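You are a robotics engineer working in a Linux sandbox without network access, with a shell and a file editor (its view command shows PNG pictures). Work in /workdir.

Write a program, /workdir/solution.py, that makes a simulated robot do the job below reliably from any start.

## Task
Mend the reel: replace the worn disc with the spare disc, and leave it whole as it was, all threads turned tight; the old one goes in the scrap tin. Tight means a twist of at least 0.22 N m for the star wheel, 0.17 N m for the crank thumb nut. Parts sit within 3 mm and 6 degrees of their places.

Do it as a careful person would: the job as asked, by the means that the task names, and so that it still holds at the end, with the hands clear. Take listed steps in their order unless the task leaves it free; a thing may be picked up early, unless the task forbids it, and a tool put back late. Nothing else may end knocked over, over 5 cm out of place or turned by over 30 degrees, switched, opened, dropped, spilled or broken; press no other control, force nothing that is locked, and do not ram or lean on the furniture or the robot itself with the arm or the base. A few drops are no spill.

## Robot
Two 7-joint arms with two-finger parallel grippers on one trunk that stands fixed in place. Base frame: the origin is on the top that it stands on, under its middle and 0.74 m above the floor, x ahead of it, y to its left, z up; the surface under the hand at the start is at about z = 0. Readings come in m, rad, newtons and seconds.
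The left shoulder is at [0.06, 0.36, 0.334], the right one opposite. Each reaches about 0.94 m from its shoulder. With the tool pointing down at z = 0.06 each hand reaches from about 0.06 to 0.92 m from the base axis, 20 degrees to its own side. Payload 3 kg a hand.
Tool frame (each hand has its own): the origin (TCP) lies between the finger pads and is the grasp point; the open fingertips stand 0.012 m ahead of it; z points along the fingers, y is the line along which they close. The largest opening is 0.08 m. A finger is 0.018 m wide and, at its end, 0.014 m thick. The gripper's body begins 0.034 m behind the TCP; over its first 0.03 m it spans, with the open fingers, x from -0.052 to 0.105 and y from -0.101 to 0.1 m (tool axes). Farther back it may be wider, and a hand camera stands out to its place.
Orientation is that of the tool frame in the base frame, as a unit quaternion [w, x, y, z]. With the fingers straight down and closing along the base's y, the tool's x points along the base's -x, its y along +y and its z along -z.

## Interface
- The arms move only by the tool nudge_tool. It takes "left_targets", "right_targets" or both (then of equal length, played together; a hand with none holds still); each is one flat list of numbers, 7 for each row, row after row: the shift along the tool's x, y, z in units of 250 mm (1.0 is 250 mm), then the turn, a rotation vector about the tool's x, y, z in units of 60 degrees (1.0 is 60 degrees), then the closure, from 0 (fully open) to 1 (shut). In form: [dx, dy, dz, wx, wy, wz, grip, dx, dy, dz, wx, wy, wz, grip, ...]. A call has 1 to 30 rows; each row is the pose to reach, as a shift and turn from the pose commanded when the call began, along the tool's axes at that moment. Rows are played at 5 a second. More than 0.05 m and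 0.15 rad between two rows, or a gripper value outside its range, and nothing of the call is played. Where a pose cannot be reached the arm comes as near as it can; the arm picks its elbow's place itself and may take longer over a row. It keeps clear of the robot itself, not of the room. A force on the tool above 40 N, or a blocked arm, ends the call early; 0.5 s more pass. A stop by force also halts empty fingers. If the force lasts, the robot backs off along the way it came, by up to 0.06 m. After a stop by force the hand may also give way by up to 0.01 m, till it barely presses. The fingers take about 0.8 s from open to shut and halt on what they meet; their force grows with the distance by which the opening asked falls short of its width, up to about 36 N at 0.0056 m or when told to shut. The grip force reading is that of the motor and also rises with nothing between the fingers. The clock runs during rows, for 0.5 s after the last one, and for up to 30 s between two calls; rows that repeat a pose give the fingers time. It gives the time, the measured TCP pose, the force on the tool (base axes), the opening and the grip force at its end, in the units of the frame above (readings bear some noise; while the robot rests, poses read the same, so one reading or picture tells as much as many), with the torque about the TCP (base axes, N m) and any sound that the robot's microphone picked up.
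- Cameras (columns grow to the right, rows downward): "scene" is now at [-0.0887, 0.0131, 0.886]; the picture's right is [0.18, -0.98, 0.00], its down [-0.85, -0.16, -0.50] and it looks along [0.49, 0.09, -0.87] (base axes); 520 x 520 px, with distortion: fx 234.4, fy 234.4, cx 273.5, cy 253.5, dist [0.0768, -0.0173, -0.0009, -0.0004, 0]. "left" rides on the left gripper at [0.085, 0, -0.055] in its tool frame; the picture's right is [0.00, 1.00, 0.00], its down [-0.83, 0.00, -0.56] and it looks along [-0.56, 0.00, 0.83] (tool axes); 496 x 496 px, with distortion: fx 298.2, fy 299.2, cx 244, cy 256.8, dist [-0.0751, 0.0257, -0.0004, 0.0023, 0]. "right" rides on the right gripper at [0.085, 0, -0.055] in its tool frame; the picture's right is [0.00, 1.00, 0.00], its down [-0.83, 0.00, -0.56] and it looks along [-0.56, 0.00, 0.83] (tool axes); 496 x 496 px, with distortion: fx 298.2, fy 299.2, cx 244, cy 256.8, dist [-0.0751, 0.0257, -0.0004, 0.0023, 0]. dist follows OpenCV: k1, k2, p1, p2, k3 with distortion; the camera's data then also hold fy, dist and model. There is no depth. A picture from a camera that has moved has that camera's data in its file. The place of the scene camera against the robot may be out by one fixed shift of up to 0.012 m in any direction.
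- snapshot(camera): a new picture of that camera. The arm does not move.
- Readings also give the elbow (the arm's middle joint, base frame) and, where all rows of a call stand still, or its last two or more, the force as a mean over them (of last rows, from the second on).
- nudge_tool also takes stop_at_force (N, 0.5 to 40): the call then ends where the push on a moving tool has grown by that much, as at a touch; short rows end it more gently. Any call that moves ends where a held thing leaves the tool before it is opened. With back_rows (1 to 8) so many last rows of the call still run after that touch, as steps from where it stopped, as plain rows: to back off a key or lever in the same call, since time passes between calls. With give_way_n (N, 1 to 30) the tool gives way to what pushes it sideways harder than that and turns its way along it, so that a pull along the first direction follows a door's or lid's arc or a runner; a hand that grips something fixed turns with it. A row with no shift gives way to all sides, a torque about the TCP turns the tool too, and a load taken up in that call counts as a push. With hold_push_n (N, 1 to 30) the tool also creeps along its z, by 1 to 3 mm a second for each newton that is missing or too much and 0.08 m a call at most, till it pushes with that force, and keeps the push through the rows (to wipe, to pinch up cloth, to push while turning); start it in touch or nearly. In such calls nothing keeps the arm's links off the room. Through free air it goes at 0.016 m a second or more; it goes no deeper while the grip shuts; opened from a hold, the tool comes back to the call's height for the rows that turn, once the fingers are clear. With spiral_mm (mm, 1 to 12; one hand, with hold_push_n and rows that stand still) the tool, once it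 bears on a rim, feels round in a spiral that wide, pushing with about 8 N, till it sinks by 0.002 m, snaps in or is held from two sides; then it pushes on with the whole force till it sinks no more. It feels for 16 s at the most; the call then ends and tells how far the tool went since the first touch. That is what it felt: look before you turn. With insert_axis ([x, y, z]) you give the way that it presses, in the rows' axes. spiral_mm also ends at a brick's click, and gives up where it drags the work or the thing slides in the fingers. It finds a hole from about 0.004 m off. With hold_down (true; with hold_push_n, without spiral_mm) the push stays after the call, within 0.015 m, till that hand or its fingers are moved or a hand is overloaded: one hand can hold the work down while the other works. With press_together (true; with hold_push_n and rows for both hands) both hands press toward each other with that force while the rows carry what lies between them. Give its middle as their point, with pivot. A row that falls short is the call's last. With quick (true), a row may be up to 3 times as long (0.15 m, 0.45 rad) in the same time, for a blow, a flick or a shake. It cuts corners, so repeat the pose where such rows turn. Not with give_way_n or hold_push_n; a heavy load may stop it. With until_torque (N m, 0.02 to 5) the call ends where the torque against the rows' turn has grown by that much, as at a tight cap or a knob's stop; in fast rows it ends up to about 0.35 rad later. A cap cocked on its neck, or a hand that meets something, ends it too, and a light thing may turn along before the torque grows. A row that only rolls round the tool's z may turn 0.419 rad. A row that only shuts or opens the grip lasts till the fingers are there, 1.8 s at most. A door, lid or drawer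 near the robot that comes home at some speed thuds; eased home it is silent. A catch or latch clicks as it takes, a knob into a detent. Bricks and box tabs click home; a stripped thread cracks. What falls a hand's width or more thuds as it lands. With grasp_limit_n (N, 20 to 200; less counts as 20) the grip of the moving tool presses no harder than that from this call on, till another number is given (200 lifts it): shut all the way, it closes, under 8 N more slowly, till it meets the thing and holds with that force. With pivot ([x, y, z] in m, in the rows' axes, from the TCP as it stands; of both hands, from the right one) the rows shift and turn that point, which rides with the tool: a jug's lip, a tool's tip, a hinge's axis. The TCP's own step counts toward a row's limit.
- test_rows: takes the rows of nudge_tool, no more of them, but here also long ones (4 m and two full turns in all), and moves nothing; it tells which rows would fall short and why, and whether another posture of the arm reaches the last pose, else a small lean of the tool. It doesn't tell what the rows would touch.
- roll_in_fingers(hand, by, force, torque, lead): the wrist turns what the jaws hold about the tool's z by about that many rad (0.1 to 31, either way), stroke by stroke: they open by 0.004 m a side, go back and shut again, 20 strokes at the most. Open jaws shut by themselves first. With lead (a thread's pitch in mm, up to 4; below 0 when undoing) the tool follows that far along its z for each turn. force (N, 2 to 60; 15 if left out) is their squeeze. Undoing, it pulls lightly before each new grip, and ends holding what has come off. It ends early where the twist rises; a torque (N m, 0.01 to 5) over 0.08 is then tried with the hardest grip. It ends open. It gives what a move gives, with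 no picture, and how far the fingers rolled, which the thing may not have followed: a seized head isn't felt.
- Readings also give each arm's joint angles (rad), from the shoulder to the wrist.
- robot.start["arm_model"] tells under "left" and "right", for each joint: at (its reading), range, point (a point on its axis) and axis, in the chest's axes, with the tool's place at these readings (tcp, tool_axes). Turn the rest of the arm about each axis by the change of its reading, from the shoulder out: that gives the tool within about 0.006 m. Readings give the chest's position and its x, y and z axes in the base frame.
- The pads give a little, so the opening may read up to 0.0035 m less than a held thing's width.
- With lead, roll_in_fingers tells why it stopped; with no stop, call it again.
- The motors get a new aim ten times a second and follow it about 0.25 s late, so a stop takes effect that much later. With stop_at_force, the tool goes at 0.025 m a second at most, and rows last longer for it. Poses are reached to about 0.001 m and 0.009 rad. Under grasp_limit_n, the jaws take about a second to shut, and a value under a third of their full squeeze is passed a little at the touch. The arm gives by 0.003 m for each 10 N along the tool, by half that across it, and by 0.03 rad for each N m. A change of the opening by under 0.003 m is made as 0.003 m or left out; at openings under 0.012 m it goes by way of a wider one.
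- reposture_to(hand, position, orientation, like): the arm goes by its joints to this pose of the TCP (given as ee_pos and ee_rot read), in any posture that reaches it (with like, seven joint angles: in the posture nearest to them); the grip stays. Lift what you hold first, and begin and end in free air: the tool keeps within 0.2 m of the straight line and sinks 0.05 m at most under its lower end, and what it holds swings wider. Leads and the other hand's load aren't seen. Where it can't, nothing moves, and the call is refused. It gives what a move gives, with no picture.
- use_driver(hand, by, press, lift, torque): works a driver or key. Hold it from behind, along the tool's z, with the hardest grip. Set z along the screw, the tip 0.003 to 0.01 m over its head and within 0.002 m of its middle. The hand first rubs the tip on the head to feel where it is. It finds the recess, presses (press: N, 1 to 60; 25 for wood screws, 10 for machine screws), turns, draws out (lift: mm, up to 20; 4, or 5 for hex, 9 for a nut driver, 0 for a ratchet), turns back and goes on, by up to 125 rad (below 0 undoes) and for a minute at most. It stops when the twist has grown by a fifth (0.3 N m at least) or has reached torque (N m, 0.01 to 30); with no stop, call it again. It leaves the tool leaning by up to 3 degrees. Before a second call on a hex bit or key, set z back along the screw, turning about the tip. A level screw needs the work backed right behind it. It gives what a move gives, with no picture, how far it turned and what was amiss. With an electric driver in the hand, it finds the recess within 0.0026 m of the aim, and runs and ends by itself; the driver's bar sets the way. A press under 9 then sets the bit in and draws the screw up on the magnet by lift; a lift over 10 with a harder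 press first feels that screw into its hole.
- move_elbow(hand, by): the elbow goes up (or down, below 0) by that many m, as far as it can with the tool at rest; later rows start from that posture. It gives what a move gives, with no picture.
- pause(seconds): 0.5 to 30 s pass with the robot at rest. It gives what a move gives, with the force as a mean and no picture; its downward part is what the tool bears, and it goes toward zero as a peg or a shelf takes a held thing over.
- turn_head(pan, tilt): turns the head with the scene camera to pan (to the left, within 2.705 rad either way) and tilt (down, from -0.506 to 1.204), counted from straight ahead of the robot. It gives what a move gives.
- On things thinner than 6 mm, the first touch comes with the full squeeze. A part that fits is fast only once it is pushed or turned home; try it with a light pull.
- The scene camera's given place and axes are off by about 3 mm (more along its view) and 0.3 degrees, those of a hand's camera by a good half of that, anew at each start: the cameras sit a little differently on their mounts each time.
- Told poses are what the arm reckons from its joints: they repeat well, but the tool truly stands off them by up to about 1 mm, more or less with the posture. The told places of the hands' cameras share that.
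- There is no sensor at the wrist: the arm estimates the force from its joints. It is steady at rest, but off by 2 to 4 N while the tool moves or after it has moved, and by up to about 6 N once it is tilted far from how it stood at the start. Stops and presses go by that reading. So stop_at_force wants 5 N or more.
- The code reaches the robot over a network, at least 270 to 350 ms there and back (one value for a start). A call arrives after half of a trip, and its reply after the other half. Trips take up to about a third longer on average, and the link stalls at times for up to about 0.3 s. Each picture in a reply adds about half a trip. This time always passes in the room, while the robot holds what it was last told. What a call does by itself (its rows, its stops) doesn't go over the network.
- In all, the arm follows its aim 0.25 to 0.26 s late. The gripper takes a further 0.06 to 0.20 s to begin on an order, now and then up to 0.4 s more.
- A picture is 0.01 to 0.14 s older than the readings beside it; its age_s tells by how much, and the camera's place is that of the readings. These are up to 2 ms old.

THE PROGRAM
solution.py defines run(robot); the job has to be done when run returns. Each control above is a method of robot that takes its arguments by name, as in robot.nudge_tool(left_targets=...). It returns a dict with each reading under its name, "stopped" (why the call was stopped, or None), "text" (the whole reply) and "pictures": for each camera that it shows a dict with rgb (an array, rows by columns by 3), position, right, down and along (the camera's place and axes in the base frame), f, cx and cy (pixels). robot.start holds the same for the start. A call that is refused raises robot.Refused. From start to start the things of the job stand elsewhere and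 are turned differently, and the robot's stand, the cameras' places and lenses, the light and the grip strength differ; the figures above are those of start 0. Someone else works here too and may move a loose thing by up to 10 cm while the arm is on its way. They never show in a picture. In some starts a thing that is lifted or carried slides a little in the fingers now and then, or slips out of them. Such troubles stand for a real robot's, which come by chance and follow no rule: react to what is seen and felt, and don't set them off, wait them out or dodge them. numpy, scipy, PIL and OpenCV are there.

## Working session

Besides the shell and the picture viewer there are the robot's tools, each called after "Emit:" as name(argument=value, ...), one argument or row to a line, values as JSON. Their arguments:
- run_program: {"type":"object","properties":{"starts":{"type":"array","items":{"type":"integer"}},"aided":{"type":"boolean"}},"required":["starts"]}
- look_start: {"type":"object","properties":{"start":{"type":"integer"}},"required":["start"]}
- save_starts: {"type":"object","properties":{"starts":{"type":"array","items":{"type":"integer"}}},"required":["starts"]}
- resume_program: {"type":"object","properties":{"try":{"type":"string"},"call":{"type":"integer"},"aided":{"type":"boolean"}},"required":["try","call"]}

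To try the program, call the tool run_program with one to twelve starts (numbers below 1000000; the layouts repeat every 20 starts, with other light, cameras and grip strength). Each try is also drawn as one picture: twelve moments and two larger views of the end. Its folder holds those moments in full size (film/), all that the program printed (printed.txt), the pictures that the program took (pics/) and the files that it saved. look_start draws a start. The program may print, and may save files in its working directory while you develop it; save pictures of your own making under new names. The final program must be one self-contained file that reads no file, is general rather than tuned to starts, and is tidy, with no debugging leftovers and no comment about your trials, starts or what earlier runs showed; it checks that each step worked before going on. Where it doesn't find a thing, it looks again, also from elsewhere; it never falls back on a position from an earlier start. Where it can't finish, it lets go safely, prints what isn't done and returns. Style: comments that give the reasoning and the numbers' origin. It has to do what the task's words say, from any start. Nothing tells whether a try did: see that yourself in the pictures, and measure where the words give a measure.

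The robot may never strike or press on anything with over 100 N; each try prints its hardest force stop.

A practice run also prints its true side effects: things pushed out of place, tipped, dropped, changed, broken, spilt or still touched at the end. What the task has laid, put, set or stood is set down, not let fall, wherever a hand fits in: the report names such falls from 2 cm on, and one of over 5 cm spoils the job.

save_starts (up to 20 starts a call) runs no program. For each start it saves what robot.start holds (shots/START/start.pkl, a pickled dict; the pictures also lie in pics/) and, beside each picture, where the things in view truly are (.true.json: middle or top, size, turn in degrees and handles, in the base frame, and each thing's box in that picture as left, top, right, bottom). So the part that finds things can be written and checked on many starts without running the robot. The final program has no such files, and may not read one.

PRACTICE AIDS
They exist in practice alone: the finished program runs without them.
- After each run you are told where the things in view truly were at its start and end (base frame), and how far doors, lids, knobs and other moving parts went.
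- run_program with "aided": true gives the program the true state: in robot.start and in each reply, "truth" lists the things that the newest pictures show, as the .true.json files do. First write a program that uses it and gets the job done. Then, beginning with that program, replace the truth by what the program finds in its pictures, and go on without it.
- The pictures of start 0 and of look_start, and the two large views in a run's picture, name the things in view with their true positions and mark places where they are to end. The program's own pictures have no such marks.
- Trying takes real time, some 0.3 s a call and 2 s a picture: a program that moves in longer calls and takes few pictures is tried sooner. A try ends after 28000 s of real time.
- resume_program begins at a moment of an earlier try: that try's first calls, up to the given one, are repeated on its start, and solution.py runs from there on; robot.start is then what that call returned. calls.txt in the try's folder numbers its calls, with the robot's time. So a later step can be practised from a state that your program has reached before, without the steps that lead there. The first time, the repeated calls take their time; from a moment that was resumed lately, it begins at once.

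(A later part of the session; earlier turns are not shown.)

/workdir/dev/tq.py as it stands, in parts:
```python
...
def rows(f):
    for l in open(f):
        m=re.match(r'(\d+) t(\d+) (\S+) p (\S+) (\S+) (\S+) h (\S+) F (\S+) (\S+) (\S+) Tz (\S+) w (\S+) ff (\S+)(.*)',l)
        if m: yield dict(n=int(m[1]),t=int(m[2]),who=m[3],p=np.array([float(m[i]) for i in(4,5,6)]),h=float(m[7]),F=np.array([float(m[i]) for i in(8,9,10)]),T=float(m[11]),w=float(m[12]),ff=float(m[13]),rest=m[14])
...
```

```bash
cd /workdir && awk '/STEP 15 fit crank/{f=1} f{print; n++} n>75{exit}' data/031_start41/trace.txt | cut -c1-230; grep -c "" data/031_start41/trace.txt; grep -E "STEP|TROUBLE" data/031_start55/trace.txt data/031_start40/trace.txt | cut -c1-120
```

```text
STEP 15 fit crank c580 t1177 sp3 shaft [550.36   1.9 ]
581 t1179 pick_up/go_over/rise/move p 550.9 7.9 342.0 h 185.8 F 1.1 -0.7 0.0 Tz 0.22 w 76.5 ff 0.1 q 0.96 0.20 -0.34 1.80 0.08 1.16 0.49  
582 t1181 get/pick_up/go_over/swing/swing p 499.6 -141.5 340.1 h 199.7 F 0.2 -0.8 -0.6 Tz 0.16 w 76.5 ff 0.1 q 0.46 -0.17 0.00 2.25 -0.00 1.07 0.12  
583 fit/get/pick_up/go_over/can_reach test_rows every row is in reach
584 t1183 fit/get/pick_up/jaws p 499.6 -141.5 340.1 h 199.7 F 0.3 -0.8 -0.7 Tz 0.17 w 36.4 ff 0.1  
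585 t1186 fit/get/pick_up/move p 499.4 -140.7 62.9 h 199.7 F 0.7 -1.3 -0.6 Tz 0.18 w 36.4 ff 0.0  
586 fit/get/pick_up/sight/look snapshot 64
    find crank snap 64 score 0.57 moved [-0.1  0.3] 0.6 err [ 0.5 -0.9  0. ] 0.3 tilt 0
587 t1188 fit/get/pick_up/steer p 499.4 -140.8 48.6 h 200.3 F -0.2 -2.2 -0.4 Tz 0.3 w 36.4 ff 0.0  
588 t1191 fit/get/pick_up/feel p 499.1 -140.6 13.2 h 200.3 F 1.0 -1.1 0.1 Tz 0.2 w 36.4 ff 0.1  
589 fit/get/pick_up/sight/look snapshot 65
    find crank snap 65 score 0.46 moved [0.4 0.3] 0.0 err [ 0.9 -0.6  0. ] 0.3 tilt 0
590 t1193 get/pick_up/close_on/jaws p 499.1 -140.6 13.4 h 200.3 F 1.1 -1.1 0.1 Tz 0.19 w 21.6 ff 35.1  
591 fit/get/pick_up/off_in_grip/look snapshot 66
    find crank snap 66 score 0.47 moved [0.6 0.1] 0.0 err [-0.1  0.2  0. ] 0.3 tilt 0
592 t1195 fit/get/pick_up/move p 499.0 -140.4 54.0 h 200.3 F 1.4 -1.6 -1.2 Tz 0.11 w 21.6 ff 34.4  
593 t1198 go_to_reel/go_over/rise/move p 499.1 -140.7 340.5 h 200.3 F 0.4 -0.3 -0.9 Tz 0.03 w 21.6 ff 35.0 q 0.42 -0.17 0.04 2.25 0.01 1.07 0.10  
594 t1202 offer/go_to_reel/go_over/swing/swing p 550.6 1.7 339.9 h -0.5 F -1.1 -1.3 -0.1 Tz 0.16 w 21.6 ff 35.1 q 0.60 0.18 0.04 1.82 -0.00 1.14 -2.50  
595 fit/offer/go_to_reel/go_over/can_reach test_rows every row is in reach
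596 t1204 fit/offer/move p 551.2 1.7 203.1 h 0.0 F 0.1 -0.6 -1.1 Tz 0.27 w 21.3 ff 34.4  
597 fit/offer/off_in_grip/look snapshot 67
    find crank snap 67 score 0.24 moved [0.9 0. ] -0.4 err [ 3.4 -0.3  2.7] -0.4 tilt 0
598 t1208 fit/slide_on/lower/feel p 551.4 2.3 190.9 h 0.0 F 1.6 -1.7 0.3 Tz 0.3 w 21.3 ff 34.9 l changed by as much as was asked; the commanded pose now lies on the row's line, as far along as the tool got 
599 t1209 fit/slide_on/lower/feel p 552.2 1.6 184.2 h 0.0 F 2.6 -2.9 0.9 Tz 0.18 w 21.3 ff 35.2 l changed by as much as was asked; the commanded pose now lies on the row's line, as far along as the tool got 
600 t1212 fit/slide_on/spiral p 552.7 1.7 178.1 h 0.0 F 0.5 -1.9 0.3 Tz 0.17 w 21.3 ff 34.9 2 (right hand): it sank and bears again, or is held from two sides; the commanded pose is now the measured one 
601 t1214 fit/slide_on/lower/feel p 552.9 1.8 178.1 h 0.0 F 0.5 -1.3 0.2 Tz 0.18 w 21.3 ff 34.8 l changed by as much as was asked; the commanded pose now lies on the row's line, as far along as the tool got 
602 t1215 fit/slide_on/lower/feel p 553.0 1.8 178.1 h 0.0 F 0.3 -1.5 0.2 Tz 0.17 w 21.3 ff 35.3 l changed by as much as was asked; the commanded pose now lies on the row's line, as far along as the tool got 
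603 t1220 fit/slide_on/spiral p 552.7 1.4 178.1 h 0.0 F 0.6 -0.5 0.6 Tz 0.13 w 21.3 ff 35.3 2 (right hand): it sank and bears again, or is held from two sides; the commanded pose is now the measured one 
604 t1221 fit/slide_on/lower/feel p 552.7 1.4 178.1 h 0.0 F -0.2 -1.5 0.5 Tz 0.12 w 21.3 ff 34.9 l changed by as much as was asked; the commanded pose now lies on the row's line, as far along as the tool got 
605 t1223 fit/slide_on/lower/feel p 552.7 1.5 178.1 h 0.0 F -0.4 -1.6 0.3 Tz 0.16 w 21.3 ff 35.2 l changed by as much as was asked; the commanded pose now lies on the row's line, as far along as the tool got 
606 t1235 fit/slide_on/spiral p 553.7 1.6 178.5 h 0.5 F -1.9 -2.7 0.3 Tz 0.21 w 21.3 ff 34.6 2 (right hand): it sank and bears again, or is held from two sides; the commanded pose is now the measured one 
607 t1236 fit/slide_on/lower/feel p 553.7 2.0 178.5 h 0.5 F -1.3 -1.8 -0.4 Tz 0.19 w 21.3 ff 34.7 l changed by as much as was asked; the commanded pose now lies on the row's line, as far along as the tool got 
608 t1237 fit/slide_on/lower/feel p 553.7 1.9 178.5 h 0.5 F -1.4 -2.1 -0.2 Tz 0.2 w 21.3 ff 34.9 l changed by as much as was asked; the commanded pose now lies on the row's line, as far along as the tool got 
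609 t1242 fit/slide_on/spiral p 552.4 1.1 178.4 h 0.0 F 0.3 -1.0 -1.2 Tz 0.17 w 21.3 ff 34.7 2 (right hand): it sank and bears again, or is held from two sides; the commanded pose is now the measured one 
610 t1243 fit/slide_on/lower/feel p 552.4 1.1 178.4 h 0.0 F -0.4 -1.6 -0.9 Tz 0.15 w 21.3 ff 34.7 l changed by as much as was asked; the commanded pose now lies on the row's line, as far along as the tool got 
611 t1244 fit/slide_on/lower/feel p 552.4 1.1 178.4 h 0.0 F -0.6 -1.8 -0.8 Tz 0.14 w 21.3 ff 34.6 l changed by as much as was asked; the commanded pose now lies on the row's line, as far along as the tool got 
612 t1250 fit/slide_on/spiral p 553.5 1.1 178.2 h 0.1 F -0.4 -1.3 1.0 Tz 0.27 w 21.3 ff 35.2 2 (right hand): it sank and bears again, or is held from two sides; the commanded pose is now the measured one 
TROUBLE the crank does not go down the shaft
613 t1253 recover/get_clear/lift_off/feel p 553.3 1.1 203.6 h 0.1 F 1.1 -0.3 -1.4 Tz 0.11 w 21.3 ff 35.3  
614 t1257 recover/recover/get_clear/feel p 553.8 1.0 263.5 h 0.1 F -0.6 -0.8 -1.7 Tz 0.18 w 21.3 ff 35.4  
615 t1258 look_from/go_over/rise/move p 552.9 1.1 340.0 h 0.1 F 0.5 -0.6 0.6 Tz -0.12 w 21.3 ff 34.6 q 0.55 0.18 0.09 1.83 -0.02 1.13 -2.50  
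616 t1260 look_down/look_from/go_over/swing/swing p 662.0 54.0 347.0 h 0.0 F 0.5 -3.1 -0.8 Tz 0.24 w 21.3 ff 34.5 q 0.66 0.35 -0.01 1.72 -0.57 0.66 -2.11  
617 take_stock/look_down/look_from/go_over/can_reach test_rows every row is in reach
618 recover/take_stock/look_down/look_from/look snapshot 68
    find scrap tin snap 68 score 0.17 moved [6.7 9.6] 22.7 err [5.7 8.3 0. ] 22.4 tilt None
    find thumb nut snap 68 score 0.79 moved [0.4 0.4] 0.0 err [-0.2  0.   0. ] -0.0 tilt 0
619 t1262 look_down/look_from/go_over/swing/swing p 662.5 53.3 387.1 h -0.1 F 0.5 -2.3 0.3 Tz 0.2 w 21.3 ff 34.7 q 0.64 0.31 0.01 1.67 -0.53 0.74 -2.17  
620 search/look_down/look_from/go_over/can_reach test_rows every row is in reach
621 take_stock/search/look_down/look_from/look snapshot 69
    anywhere scrap tin snap 69 [0.22, 0.18, 0.18] [ 0.01 -0.21] true [0.703 0.055 0.   ]
622 t1272 look_down/look_from/go_over/swing/swing p 720.3 -0.2 386.4 h 0.0 F 0.0 -1.9 0.5 Tz 0.25 w 21.3 ff 34.7 q 0.54 0.37 0.00 1.61 -0.46 0.70 -2.32  
623 search/look_down/look_from/go_over/can_reach test_rows every row is in reach
624 take_stock/search/look_down/look_from/look snapshot 70
    anywhere scrap tin snap 70 [0.28, 0.22, 0.19] [ 0.26 -0.22] true [0.703 0.055 0.   ]
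625 t1282 look_down/look_from/go_over/swing/swing p 500.2 34.0 386.4 h -59.9 F 0.2 -1.0 -1.0 Tz 0.07 w 21.3 ff 35.0 q 0.91 0.22 -0.00 1.67 -0.55 1.51 -1.07  
626 search/look_down/look_from/go_over/can_reach test_rows every row is in reach
627 take_stock/search/look_down/look_from/look snapshot 71
    anywhere scrap tin snap 71 [0.67, 0.67, 0.29] [-0.06 -0.48] err [-0.7 -1.2  0. ] -0.5 tilt None
628 t1292 look_down/look_from/go_over/swing/swing p 662.7 53.5 346.5 h -0.1 F -0.1 -2.1 0.3 Tz 0.31 w 21.3 ff 34.9 q 0.61 0.35 0.04 1.72 -0.60 0.67 -2.09  
629 search/look_down/look_from/go_over/can_reach test_rows every row is in reach
630 take_stock/search/look_down/look_from/look snapshot 72
    find scrap tin snap 72 score 0.17 moved [4.1 9.9] 17.7 err [3.4 8.7 0. ] 17.2 tilt None
631 t1296 look_down/look_from/go_over/swing/swing p 725.5 219.9 387.2 h 30.1 F -0.3 -1.9 0.4 Tz 0.26 w 21.3 ff 34.8 q 0.72 1.00 0.04 0.59 -0.18 0.98 -2.88  
632 search/look_down/look_from/go_over/can_reach test_rows every row is in reach
633 take_stock/search/look_down/look_from/look snapshot 73
    anywhere scrap tin snap 73 [0.43, 0.24, 0.23] [ 0.16 -0.44] err [ 3.2 -2.1  0. ] -1.0 tilt None
634 t1306 look_down/look_from/go_over/swing/swing p 666.3 52.9 346.8 h 0.1 F -0.1 0.6 -0.9 Tz 0.03 w 21.3 ff 35.1 q 0.62 0.36 0.02 1.71 -0.57 0.67 -2.12  
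635 search/look_down/look_from/go_over/can_reach test_rows every row is in reach
636 take_stock/search/look_down/look_from/look snapshot 74
    find scrap tin snap 74 score 0.14 moved [ 2.7 10.3] 17.7 err [5.9 8.2 0. ] 16.7 tilt None
637 t1308 look_down/look_from/go_over/swing/swing p 480.0 239.9 386.4 h 0.0 F 1.3 -2.3 1.1 Tz 0.21 w 21.3 ff 34.8 q 1.04 0.40 0.03 1.50 -0.62 1.03 -1.81  
638 search/look_down/look_from/go_over/can_reach test_rows every row is in reach
639 take_stock/search/look_down/look_from/look snapshot 75
    anywhere scrap tin snap 75 [0.6, 0.34, 0.26] [-0.09 -0.48] err [ 0.3 -1.2  0. ] 0.9 tilt None
640 t1317 look_down/look_from/go_over/swing/swing p 663.4 52.8 346.2 h -0.0 F -0.1 -2.1 0.1 Tz 0.18 w 21.3 ff 35.1 q 0.63 0.35 0.01 1.71 -0.58 0.67 -2.12  
641 search/look_down/look_from/go_over/can_reach test_rows every row is in reach
1010
data/031_start55/trace.txt:STEP 0 remove thumb nut c33 t63 sp0 shaft [550.13   1.86]
data/031_start55/trace.txt:STEP 1 remove crank c152 t294 sp0 shaft [550.14   1.73]
data/031_start55/trace.txt:STEP 2 remove star wheel c169 t326 sp0 shaft [550.14   1.73]
data/031_start55/trace.txt:STEP 3 remove sleeve c230 t505 sp0 shaft [550.07   1.57]
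data/031_start55/trace.txt:STEP 4 remove cover c247 t540 sp0 shaft [550.07   1.57]
data/031_start55/trace.txt:STEP 5 remove pressure plate c265 t585 sp1 shaft [550.07   1.57]
data/031_start55/trace.txt:STEP 6 remove worn disc c282 t622 sp1 shaft [550.07   1.57]
data/031_start55/trace.txt:STEP 7 scrap worn disc c292 t656 sp2 shaft [550.07   1.57]
data/031_start55/trace.txt:STEP 8 fit spare disc c304 t675 sp2 shaft [550.07   1.57]
data/031_start55/trace.txt:STEP 9 fit pressure plate c348 t770 sp3 shaft [550.07   1.57]
data/031_start55/trace.txt:STEP 10 fit cover c369 t809 sp3 shaft [550.07   1.57]
data/031_start55/trace.txt:STEP 11 fit sleeve c390 t849 sp3 shaft [550.07   1.57]
data/031_start55/trace.txt:STEP 12 fit star wheel c414 t891 sp4 shaft [550.07   1.57]
data/031_start55/trace.txt:STEP 13 fit crank c513 t1105 sp5 shaft [550.06   1.64]
data/031_start55/trace.txt:STEP 14 fit thumb nut c535 t1138 sp5 shaft [550.06   1.64]
data/031_start55/trace.txt:STEP 15 None None c697 t1404 sp5 shaft [550.15   1.52]
data/031_start40/trace.txt:STEP 0 remove thumb nut c33 t65 sp0 shaft [351.   100.42]
data/031_start40/trace.txt:STEP 1 remove crank c152 t296 sp0 shaft [351.81  99.72]
data/031_start40/trace.txt:STEP 2 remove star wheel c169 t326 sp0 shaft [351.81  99.72]
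data/031_start40/trace.txt:STEP 3 remove sleeve c230 t513 sp0 shaft [351.68  99.85]
data/031_start40/trace.txt:STEP 4 remove cover c247 t551 sp0 shaft [351.68  99.85]
data/031_start40/trace.txt:STEP 5 remove pressure plate c265 t596 sp1 shaft [351.68  99.85]
data/031_start40/trace.txt:STEP 6 remove worn disc c282 t635 sp1 shaft [351.68  99.85]
data/031_start40/trace.txt:STEP 7 scrap worn disc c292 t667 sp2 shaft [351.68  99.85]
data/031_start40/trace.txt:STEP 8 fit spare disc c304 t685 sp2 shaft [351.68  99.85]
data/031_start40/trace.txt:STEP 9 fit pressure plate c328 t734 sp3 shaft [351.68  99.85]
data/031_start40/trace.txt:STEP 10 fit cover c352 t781 sp4 shaft [351.68  99.85]
data/031_start40/trace.txt:STEP 11 fit sleeve c373 t821 sp4 shaft [351.68  99.85]
data/031_start40/trace.txt:STEP 12 fit star wheel c397 t863 sp5 shaft [351.68  99.85]
data/031_start40/trace.txt:STEP 13 fit crank c492 t1068 sp5 shaft [351.68  99.84]
data/031_start40/trace.txt:STEP 14 fit thumb nut c517 t1109 sp6 shaft [351.68  99.84]
data/031_start40/trace.txt:STEP 15 None None c681 t1372 sp6 shaft [351.66  99.83]
```

```bash
cd /workdir/dev && python tq.py; cat > tq2.py <<'E'
from tq import *
for f in sorted(glob.glob('/workdir/data/*/trace.txt')+glob.glob('/workdir/runs/028*/trace.txt')):
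    R=list(rows(f)); seq=[]
    for i,r in enumerate(R[1:],1):
        a=R[i-1]
        if 'tighten' in r['who'] or 'roll_back' in r['who']: seq.append(r)
        if 'tighten' in a['who'] and 'let_go' in r['who']:
            if a['w']<30: print(f.split('/')[3],'ff',a['ff'],' '.join(('|' if 'regrip' in x['who'] else '')+'%.2f'%x['T']+('(%d)'%x['h'] if k%5==0 else '') for k,x in enumerate(seq[-34:])),'open',r['T'])
            seq=[]
E
python tq2.py
```

```text
029_start18 star turn 2179 last [-0.06, -0.03, -0.07, -0.04, 0.07, -0.03, -0.06, 0.54, 0.78] open 0.01 drop 0.77 dh -0.1 z 163.0
029_start18 nut  turn 1937 last [-0.11, 0.0, -0.01, -0.03, -0.1, 0.06, 0.22, 0.21, 0.27] open -0.01 drop 0.28 dh -0.6 z 184.3
029_start29 star turn 2179 last [-0.1, -0.07, -0.08, -0.15, -0.16, -0.07, -0.12, 0.69, 0.78] open -0.06 drop 0.84 dh -1.5 z 163.4
029_start29 nut  turn 1938 last [-0.1, -0.15, -0.04, -0.01, 0.14, 0.04, 0.2, 0.26, 0.3] open -0.03 drop 0.33 dh -0.8 z 184.4
029_start34 star turn 2180 last [0.02, -0.03, -0.05, 0.11, 0.01, 0.08, 0.04, 0.63, 0.65] open -0.16 drop 0.81 dh -0.1 z 163.7
029_start34 nut  turn 1938 last [0.13, 0.11, -0.06, 0.03, 0.11, 0.26, 0.36, 0.41, 0.55] open 0.26 drop 0.29 dh -0.7 z 184.3
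029_start7 star turn 2182 last [-0.07, -0.18, -0.04, 0.0, 0.03, 0.06, -0.03, 0.8, 0.73] open -0.12 drop 0.85 dh -1.5 z 163.4
029_start7 nut  turn 1928 last [-0.19, -0.05, -0.04, -0.03, -0.14, -0.04, -0.1, -0.05, -0.14] open -0.07 drop -0.07 dh 0.0 z 183.6
029_start7 nut  turn 25 last [0.01, 0.22, 0.17, 0.24, 0.27, 0.23, 0.27, 0.27, 0.32] open 0.05 drop 0.27 dh -0.1 z 184.4
031_start40 star turn 2178 last [0.11, 0.17, -0.01, 0.07, -0.03, -0.1, 0.01, 0.57, 0.66] open 0.09 drop 0.57 dh -1.2 z 163.2
031_start40 nut  turn 1934 last [0.12, -0.05, 0.02, -0.04, 0.0, -0.04, 0.15, 0.4, 0.38] open 0.06 drop 0.32 dh -0.1 z 184.3
031_start41 star turn 1408 last [0.2, 0.22, 0.26, 0.23, 0.22, 0.27, 0.34, 0.37, 0.38] open 0.34 drop 0.04 dh 0.1 z 165.8
031_start55 star turn 2181 last [-0.24, -0.15, 0.01, 0.08, 0.08, 0.02, 0.03, 0.83, 0.82] open -0.02 drop 0.84 dh -1.6 z 163.6
031_start55 nut  turn 1937 last [-0.02, -0.08, -0.13, -0.15, 0.0, 0.06, 0.27, 0.29, 0.34] open 0.15 drop 0.19 dh -0.6 z 184.0
028_start1 star turn 2186 last [0.09, 0.17, 0.01, 0.08, 0.05, 0.23, 0.06, 0.84, 0.7] open 0.06 drop 0.64 dh -0.1 z 163.3
028_start1 nut  turn 1954 last [0.49, 0.34, 0.2, 0.3, 0.52, 0.05, 0.01, 0.48, 0.48] open 0.03 drop 0.45 dh -0.6 z 184.6
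028_start15 star turn 2187 last [0.13, 0.14, 0.26, 0.27, 0.26, 0.23, 0.2, 0.75, 0.88] open 0.23 drop 0.65 dh -0.1 z 162.9
028_start15 nut  turn 1929 last [0.21, 0.18, 0.13, 0.14, 0.17, 0.24, 0.32, 0.38, 0.45] open 0.26 drop 0.19 dh -0.3 z 184.7
028_start5 star turn 2189 last [-0.23, -0.12, -0.11, 0.14, 0.23, 0.24, 0.24, 0.31, 0.43] open -0.17 drop 0.60 dh -0.1 z 162.8
028_start5 nut  turn 1930 last [-0.23, -0.25, -0.13, -0.17, -0.24, -0.1, -0.15, 0.2, 0.23] open -0.14 drop 0.37 dh -0.2 z 184.5
310 0.03506914531570134 0.23000000000000004
029_start18 ff 32.0 -0.11(251) -0.06 -0.10 -0.12 |0.04 |0.04(-54) 0.10 0.07 0.05 -0.08 0.05(-75) -0.02 -0.14 -0.12 -0.10 -0.11(254) -0.06 -0.09 -0.06 -0.01 |-0.07(-53) |-0.06 -0.02 0.08 -0.02 -0.11(-69) 0.00 -0.01 -0.03 -0.10 0.06(260) 0.22 0.21 0.27 open -0.01
029_start29 ff 42.9 -0.10(252) -0.11 -0.16 -0.15 |-0.12 |-0.11(-54) -0.13 -0.20 -0.19 -0.21 -0.10(-83) -0.07 -0.09 -0.15 -0.19 -0.20(246) -0.11 -0.16 |-0.10 |-0.07 -0.09(-59) -0.09 -0.07 -0.05 -0.02 -0.10(270) -0.15 -0.04 -0.01 0.14 0.04(244) 0.20 0.26 0.30 open -0.03
029_start34 ff 37.2 -0.06(-19) 0.07 0.01 0.06 |-0.09 |-0.11(36) 0.10 0.16 0.12 -0.02 0.18(6) -0.02 0.06 -0.06 -0.01 0.01(-24) 0.17 0.18 |0.01 |0.00 0.14(30) 0.00 0.23 0.10 0.00 0.13(8) 0.11 -0.06 0.03 0.11 0.26(-21) 0.36 0.41 0.55 open 0.26
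029_start7 ff 37.0 -0.10(-83) -0.03 0.00 0.01 -0.05 -0.02(246) -0.03 0.03 |0.10 |0.08 -0.02(-59) -0.05 -0.02 0.06 -0.07 0.01(-89) 0.09 0.07 -0.05 0.01 0.03(240) 0.06 |-0.03 |-0.04 -0.06 -0.19(-66) -0.05 -0.04 -0.03 -0.14 -0.04(264) -0.10 -0.05 -0.14 open -0.07
029_start7 ff 36.9 |-0.03(-54) |0.00 0.01 0.22 0.17 0.24(-69) 0.27 0.23 0.27 0.27 0.32(-79) open 0.05
031_start40 ff 40.8 0.08(253) 0.03 0.04 0.02 0.03 |0.09(-54) |0.05 0.18 0.10 0.19 0.05(-66) 0.10 0.06 -0.06 -0.06 -0.02(267) -0.07 0.03 0.04 0.12 -0.05(237) -0.04 |0.03 |0.02 0.08 0.12(-66) -0.05 0.02 -0.04 0.00 -0.04(264) 0.15 0.40 0.38 open 0.06
031_start55 ff 39.9 0.02(-24) 0.06 -0.12 |-0.02 |-0.04 0.20(29) 0.11 0.10 0.19 0.05 0.03(15) 0.07 0.06 -0.09 -0.11 -0.13(-14) 0.03 0.12 0.05 0.13 |-0.08(35) |-0.06 -0.08 -0.07 -0.04 -0.02(11) -0.08 -0.13 -0.15 0.00 0.06(-17) 0.27 0.29 0.34 open 0.15
028_start1 ff 38.1 0.04(17) 0.33 0.14 0.26 0.25 0.22(-4) 0.17 0.15 0.26 0.14 0.16(-33) 0.10 |0.09 |0.09 0.12 0.19(24) 0.18 0.26 -0.09 0.19 0.07(-6) 0.15 0.30 0.32 0.33 0.49(-27) 0.34 0.20 0.30 0.52 |0.05(36) |0.01 0.48 0.48 open 0.03
028_start15 ff 34.7 0.02(-35) |0.04 |0.03 0.11 0.15 0.17(18) 0.18 0.07 0.16 0.15 0.14(-11) 0.22 0.24 0.27 0.20 0.18(-25) 0.11 0.07 |0.06 |0.09 0.07(30) 0.07 0.16 0.24 0.19 0.21(7) 0.18 0.13 0.14 0.17 0.24(-13) 0.32 0.38 0.45 open 0.26
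028_start5 ff 35.3 -0.27(257) -0.19 -0.09 -0.20 -0.11 |-0.34(-54) |-0.38 -0.24 -0.29 -0.20 0.06(-77) -0.06 -0.02 -0.01 -0.05 -0.19(-88) -0.12 -0.24 -0.18 -0.22 -0.23(241) -0.26 -0.15 |-0.12 |-0.10 -0.23(-59) -0.25 -0.13 -0.17 -0.24 -0.10(269) -0.15 0.20 0.23 open -0.14
```

```bash
cd /workdir && grep -n -B14 -A22 "TROUBLE the arm was" data/029_start7/trace.txt | cut -c1-250; ls runs/030_start7; cat runs/030_start7/printed.txt | cut -c1-250 | head -30
```

```text
calls.txt
film
film.png
pics
printed.txt
solution.py
start t1309.6 p 351.8 100.4 184.7 cmd 351.8 100.4 184.7 F -3.0 -0.6 2.3 Tz -0.04 w 23.9 
0 h 246 [-0.16, -0.03, -0.01, -0.04, -0.12, -0.03, -0.09, -0.18, -0.1, 0.28]
1 h 246 [-0.02, -0.05, 0.02, -0.09, -0.06, -0.1, 0.07, -0.04, 0.1, 0.22]
2 h 240 [0.02, 0.03, -0.02, -0.01, 0.05, -0.07, -0.06, -0.01, -0.03, 0.14, 0.26]
3 h 246 [-0.01, 0.11, 0.02, -0.02, 0.03, 0.07, -0.09, -0.01, 0.05, 0.26]
4 h 246 [-0.04, -0.13, -0.02, -0.11, 0.0, -0.05, -0.03, -0.03, 0.02, 0.23]
5 h 246 [-0.03, -0.05, -0.01, -0.01, -0.13, -0.06, -0.11, 0.09, 0.15, 0.25]
6 h 246 [0.11, 0.07, 0.0, 0.06, 0.0, -0.04, -0.03, -0.09, 0.02, 0.24]
7 h 246 [0.01, -0.11, -0.04, 0.08, -0.04, -0.05, -0.07, -0.05, 0.01, 0.21]
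8 h 240 [0.04, -0.01, -0.01, -0.01, 0.06, -0.02, 0.06, 0.02, 0.03, 0.11, 0.21]
9 h 234 [0.02, 0.05, 0.05, 0.06, 0.02, 0.01, -0.02, 0.05, 0.01, 0.14, 0.19, 0.15]
10 h 240 [-0.07, -0.04, 0.04, 0.13, 0.06, 0.0, -0.01, 0.05, -0.02, 0.02, 0.22]
11 h 234 [-0.01, -0.03, 0.08, 0.08, -0.08, -0.07, 0.04, 0.08, 0.09, 0.05, -0.01, 0.14]
12 h 234 [0.04, 0.04, -0.02, 0.01, -0.08, 0.0, 0.02, -0.02, 0.0, -0.01, 0.03, 0.08]
13 h 234 [0.05, 0.04, 0.11, 0.05, 0.01, -0.02, -0.09, 0.11, -0.04, -0.05, 0.08, 0.26]
    crank thumb nut [0.352, 0.1, 0.177] 98.0 0
```

```bash
cd /workdir && grep -n -B12 -A14 "above the limit\|limit" data/029_start7/trace.txt | cut -c1-280 | head -80; tail -40 runs/030_start7/solution.py
```

```text
660-660 t1306 fit/tighten/turn p 352.3 99.6 184.6 h 233.9 F -1.3 -1.7 2.8 Tz 0.06 w 23.6 ff 37.0  
661-661 t1308 fit/tighten/roll_back/regrip p 351.9 100.0 184.6 h -54.0 F -2.9 0.0 1.6 Tz -0.03 w 33.5 ff 0.1  
662-662 t1310 roll_back/regrip/close_on/jaws p 352.0 100.1 184.7 h -54.0 F -3.0 -0.6 2.3 Tz -0.04 w 23.9 ff 37.0  
663-663 t1311 fit/tighten/turn p 352.0 100.1 184.7 h -59.8 F -1.9 -1.4 1.9 Tz -0.06 w 23.9 ff 36.7  
664-664 t1312 fit/tighten/turn p 352.1 100.1 184.6 h -66.2 F -1.6 0.0 1.9 Tz -0.19 w 23.9 ff 36.5  
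665-665 t1313 fit/tighten/turn p 352.1 100.2 184.6 h -71.8 F -0.4 -1.1 1.0 Tz -0.05 w 23.9 ff 37.3  
666-666 t1314 fit/tighten/turn p 352.2 100.2 184.6 h -78.0 F 0.2 -1.9 0.3 Tz -0.04 w 23.9 ff 36.9  
667-667 t1315 fit/tighten/turn p 352.2 100.2 184.6 h -84.0 F -1.2 -1.9 0.0 Tz -0.03 w 23.9 ff 37.0  
668-668 t1316 fit/tighten/turn p 352.3 100.2 184.6 h -89.8 F -0.6 -2.1 1.3 Tz -0.14 w 23.9 ff 37.0  
669-669 t1317 fit/tighten/turn p 352.3 100.2 184.6 h 264.1 F 0.5 -3.2 2.2 Tz -0.04 w 23.9 ff 36.8  
670-670 t1318 fit/tighten/turn p 352.4 100.2 184.5 h 258.1 F -0.2 -2.3 0.2 Tz -0.1 w 23.9 ff 36.4  
671-671 t1319 fit/tighten/turn p 352.5 100.2 184.5 h 251.9 F 1.1 1.4 1.2 Tz -0.05 w 23.9 ff 37.3  
672:672 t1320 fit/tighten/turn p 352.1 100.0 183.6 h 250.3 F 0.0 1.0 1.7 Tz -0.14 w 23.6 ff 37.0 ol passed its limit at 77 N (the readings are from after the stop); the commanded pose is now the measured one 
673-673 _run_module_as_main/_run_code/<module>/look snapshot 76
674-674 t1322 recover/get_clear/let_go/jaws p 352.1 100.2 184.6 h 250.3 F -0.4 1.0 1.9 Tz -0.07 w 32.5 ff 0.1  
675-675 t1326 recover/get_clear/feel p 352.6 100.1 244.2 h 250.3 F -2.2 -0.5 -0.6 Tz -0.02 w 32.5 ff 0.1  
676-676 t1328 look_down/go_over/rise/move p 352.5 99.7 341.0 h 250.3 F -2.9 -1.9 1.5 Tz -0.07 w 32.5 ff 0.2 q 0.81 -0.01 0.19 2.06 0.00 1.09 -0.23  
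677-677 t1330 take_stock/look_down/go_over/swing/swing p 276.0 -126.4 340.3 h 240.0 F 0.5 -1.1 2.2 Tz -0.25 w 32.5 ff 0.1 q 0.85 -0.33 0.03 2.36 -0.08 1.69 -0.16  
678-678 recover/take_stock/look_down/go_over/can_reach test_rows every row is in reach
679-679 recover/take_stock/look_down/look snapshot 77
680-680 t1332 take_stock/look_down/go_over/swing/swing p 268.8 -118.4 340.1 h 240.0 F -1.2 -1.8 1.8 Tz -0.07 w 32.5 ff 0.1 q 0.86 -0.32 0.04 2.35 -0.07 1.69 -0.13  
681-681 recover/take_stock/look_down/go_over/can_reach test_rows every row is in reach
682-682 recover/take_stock/look_down/look snapshot 78
683-683 t1334 grip_on_reel/go_to_reel/go_over/swing/swing p 352.3 100.4 339.9 h 234.0 F -0.9 -1.5 1.0 Tz 0.01 w 32.5 ff 0.0 q 0.87 -0.01 0.13 2.06 0.00 1.10 0.06  
684-684 take_hold/grip_on_reel/go_to_reel/go_over/can_reach test_rows every row is in reach
685-685 t1336 fit/take_hold/grip_on_reel/jaws p 352.4 100.0 340.0 h 234.0 F -0.8 -1.6 1.1 Tz 0.0 w 32.5 ff 0.0  
686-686 t1338 fit/take_hold/grip_on_reel/move p 351.9 100.2 220.6 h 234.0 F -1.2 -1.5 0.8 Tz -0.02 w 32.5 ff 0.0  
    def roll(self, angle):
        """Round the tool's own upright axis, where rows may be 24 degrees."""
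        count = int(np.ceil(abs(angle) / 23))
        return [(self.p, spin(angle * i / count) @ self.axes, self.grip) for i in range(1, count + 1)]

    def orbit(self, centre, angle, climb):
        """Round an upright thread through `centre`; rows that also shift may turn 8.6 degrees."""
        poses = []
        for a in np.linspace(0, angle, int(np.ceil(abs(angle) / 8)) + 1)[1:]:
            p = centre + spin(a) @ (self.p - centre) + UP * climb * a / angle
            poses.append((p, spin(a) @ self.axes, self.grip))
        return poses



def mk(robot):
    robot.start = dict(robot.start, arm_model={'left': {'at': [-0.04695, -0.20124, 0.00175, 2.07537, 0.0007, 1.26728, -0.04538], 'range': [[-2.86234, 2.86234], [-1.72788, 1.72788], [-2.86234, 2.86234], [0.10472, 3.03687], [-2.86234, 2.86234], [-0.57596, 3.12414], [-3.64774, 2.07694]], 'point': [[0.06, 0.36, 0.0], [0.06, 0.36, 0.0], [-0.0031, 0.357, 0.3097], [0.0776, 0.3607, 0.3262], [0.4683, 0.3783, 0.2902], [0.4683, 0.3783, 0.2902], [0.5563, 0.3823, 0.1832]], 'axis': [[0.0, 0.0, -1.0], [-0.0469, 0.9989, 0.0], [0.1997, 0.0094, -0.9798], [-0.0451, 0.999, 0.0004], [-0.9534, -0.0432, 0.2986], [-0.0453, 0.999, -0.0002], [-0.0004, 0.0002, 1.0]], 'slides': [False, False, False, False, False, False, False], 'tcp': [0.5563, 0.3823, 0.0832], 'tool_axes': [[-1.0, 0.0, -0.0004], [0.0, 1.0, -0.0002], [0.0004, -0.0002, -1.0]]}, 'right': {'at': [0.28658, 0.15813, 0.0946, 1.55718, -0.01484, 1.42716, 0.38205], 'range': [[-2.86234, 2.86234], [-1.72788, 1.72788], [-2.86234, 2.86234], [0.10472, 3.03687], [-2.86234, 2.86234], [-0.57596, 3.12414], [-3.64774, 2.07694]], 'point': [[0.06, -0.36, 0.0], [0.06, -0.36, 0.0], [0.1078, -0.3459, 0.3121], [0.1833, -0.3155, 0.2992], [0.5474, -0.1705, 0.3257], [0.5474, -0.1705, 0.3257], [0.629, -0.1377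, 0.2187]], 'axis': [[0.0, 0.0, 1.0], [-0.2827, 0.9592, 0.0], [0.1511, 0.0445, 0.9875], [-0.3709, 0.9285, 0.0149], [0.9183, 0.3691, -0.1435], [-0.3729, 0.9279, 0.0003], [-0.0005, 0.0001, -1.0]], 'slides': [False, False, False, False, False, False, False], 'tcp': [0.629, -0.1377, 0.1187], 'tool_axes': [[-1.0, 0.0, 0.0005], [0.0, 1.0, 0.0001], [-0.0005, 0.0001, -1.0]]}})
    return Arm(robot, 'right')
def show(A, tag):
    r = A.reply; g = lambda v, k=1, n=1: ' '.join('%.*f' % (n, x * k) for x in v)
    print(f"{tag} t{r['t']:.1f} p {g(r['right_ee_pos'], 1000)} cmd {g(A.p, 1000)} F {g(r['right_force'])} Tz {r['right_torque'][2]} w {r['right_opening']*1000:.1f} {(r['stopped'] or '')[:130]}")
def tr(robot, name):
    for t in robot.snapshot(camera='right').get('truth', []):
        if name in t['name']: print('   ', t['name'], t.get('centre'), t['yaw'], t.get('tilt'))
def run(robot):
    A = mk(robot); A.grip = 1.0; show(A, 'start')
    c = np.array([0.35204, 0.10007, 0]); A.p = np.r_[c[:2], 0.184]; A.axes = hand_axes(-54)
    A.p, A.axes = A.measured(); A.play([(np.r_[c[:2], 0.1842], hand_axes(-54), 1.0)])
    def turn(a, tag):
        try: A.play(A.orbit(c, a, 0))
        except Trouble as e: show(A, 'SPIKE ' + tag); A.play([(np.r_[c[:2], 0.1842], hand_axes(heading_of(A.axes)), 1.0)])
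        return A.read('torque')[2]
    for cycle in range(14):
        T = []
        while wrap(heading_of(A.axes) + 54) > -71:
            T.append(turn(-6, 'in h %.0f' % heading_of(A.axes)))
            if T[-1] > 0.2: break
        print(cycle, 'h %.0f' % heading_of(A.axes), np.round(T, 2).tolist())
        turn(round(-wrap(heading_of(A.axes) + 54)), 'out')
    tr(robot, 'nut')
```

```bash
cd /workdir/dev && cat ds.py; sed -n 1,40p v12.py; nproc
```

```text
"""dataset loader"""
import pickle,glob,json,cv2,numpy as np,os
def picture(f):
    f=f.replace('.png','').replace('.json','')
    d=json.load(open(f+'.json')); d['rgb']=cv2.imread(f+'.png')[...,::-1].copy(); d['file']=f; return d
def queries(d):
    fs=[f for f in sorted(glob.glob(d+'/pics/*.png'),key=lambda f:int(os.path.basename(f).split('_')[0])) if not os.path.basename(f).startswith('000')]
    qs=pickle.load(open(d+'/dev.pkl','rb'))['queries']
    for q in qs: q['file']=fs[q['snap']-1]
    return qs
from v9 import *
import time
R=defaultdict(list); t0=time.time()
for d in sh:
    for q in queries(d):
        if q['kind']!='near' or not q['true'] or q['thing'] in('reel',): continue
        th=TH[q['thing']]; v=view_of(q,sh[d]); g=Place(*q['guess']); t=Place(*q['true'])
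        held=q['held'] and q['held'][0]==q['thing']
        if q['held'] and not held:
            n,a,tw,_=q['held']; p,ax,_=q['hand']; v=v.without(bodies_of(TH[n],Place(p+ax@a,heading_of(ax)+tw)))
        if np.linalg.norm(v.eye-g.at)>0.25: continue
        s,pl=match(v,th,g,q['reach'],q['turn'])
        R[th.name,'held' if held else 'reel' if g.at[2]>.05 else 'bench'].append([s,np.linalg.norm((pl.at-t.at)[:2])*1e3,abs(wrap(pl.yaw-t.yaw,th.period or 1e-9))])
for k in sorted(R): A=np.array(R[k]); print(k,len(A),'score',np.percentile(A[:,0],[0,50]).round(2),'err',np.percentile(A[:,1],[50,90,100]).round(1),'yaw',A[:,2].max().round(1))
print(time.time()-t0)
2
```

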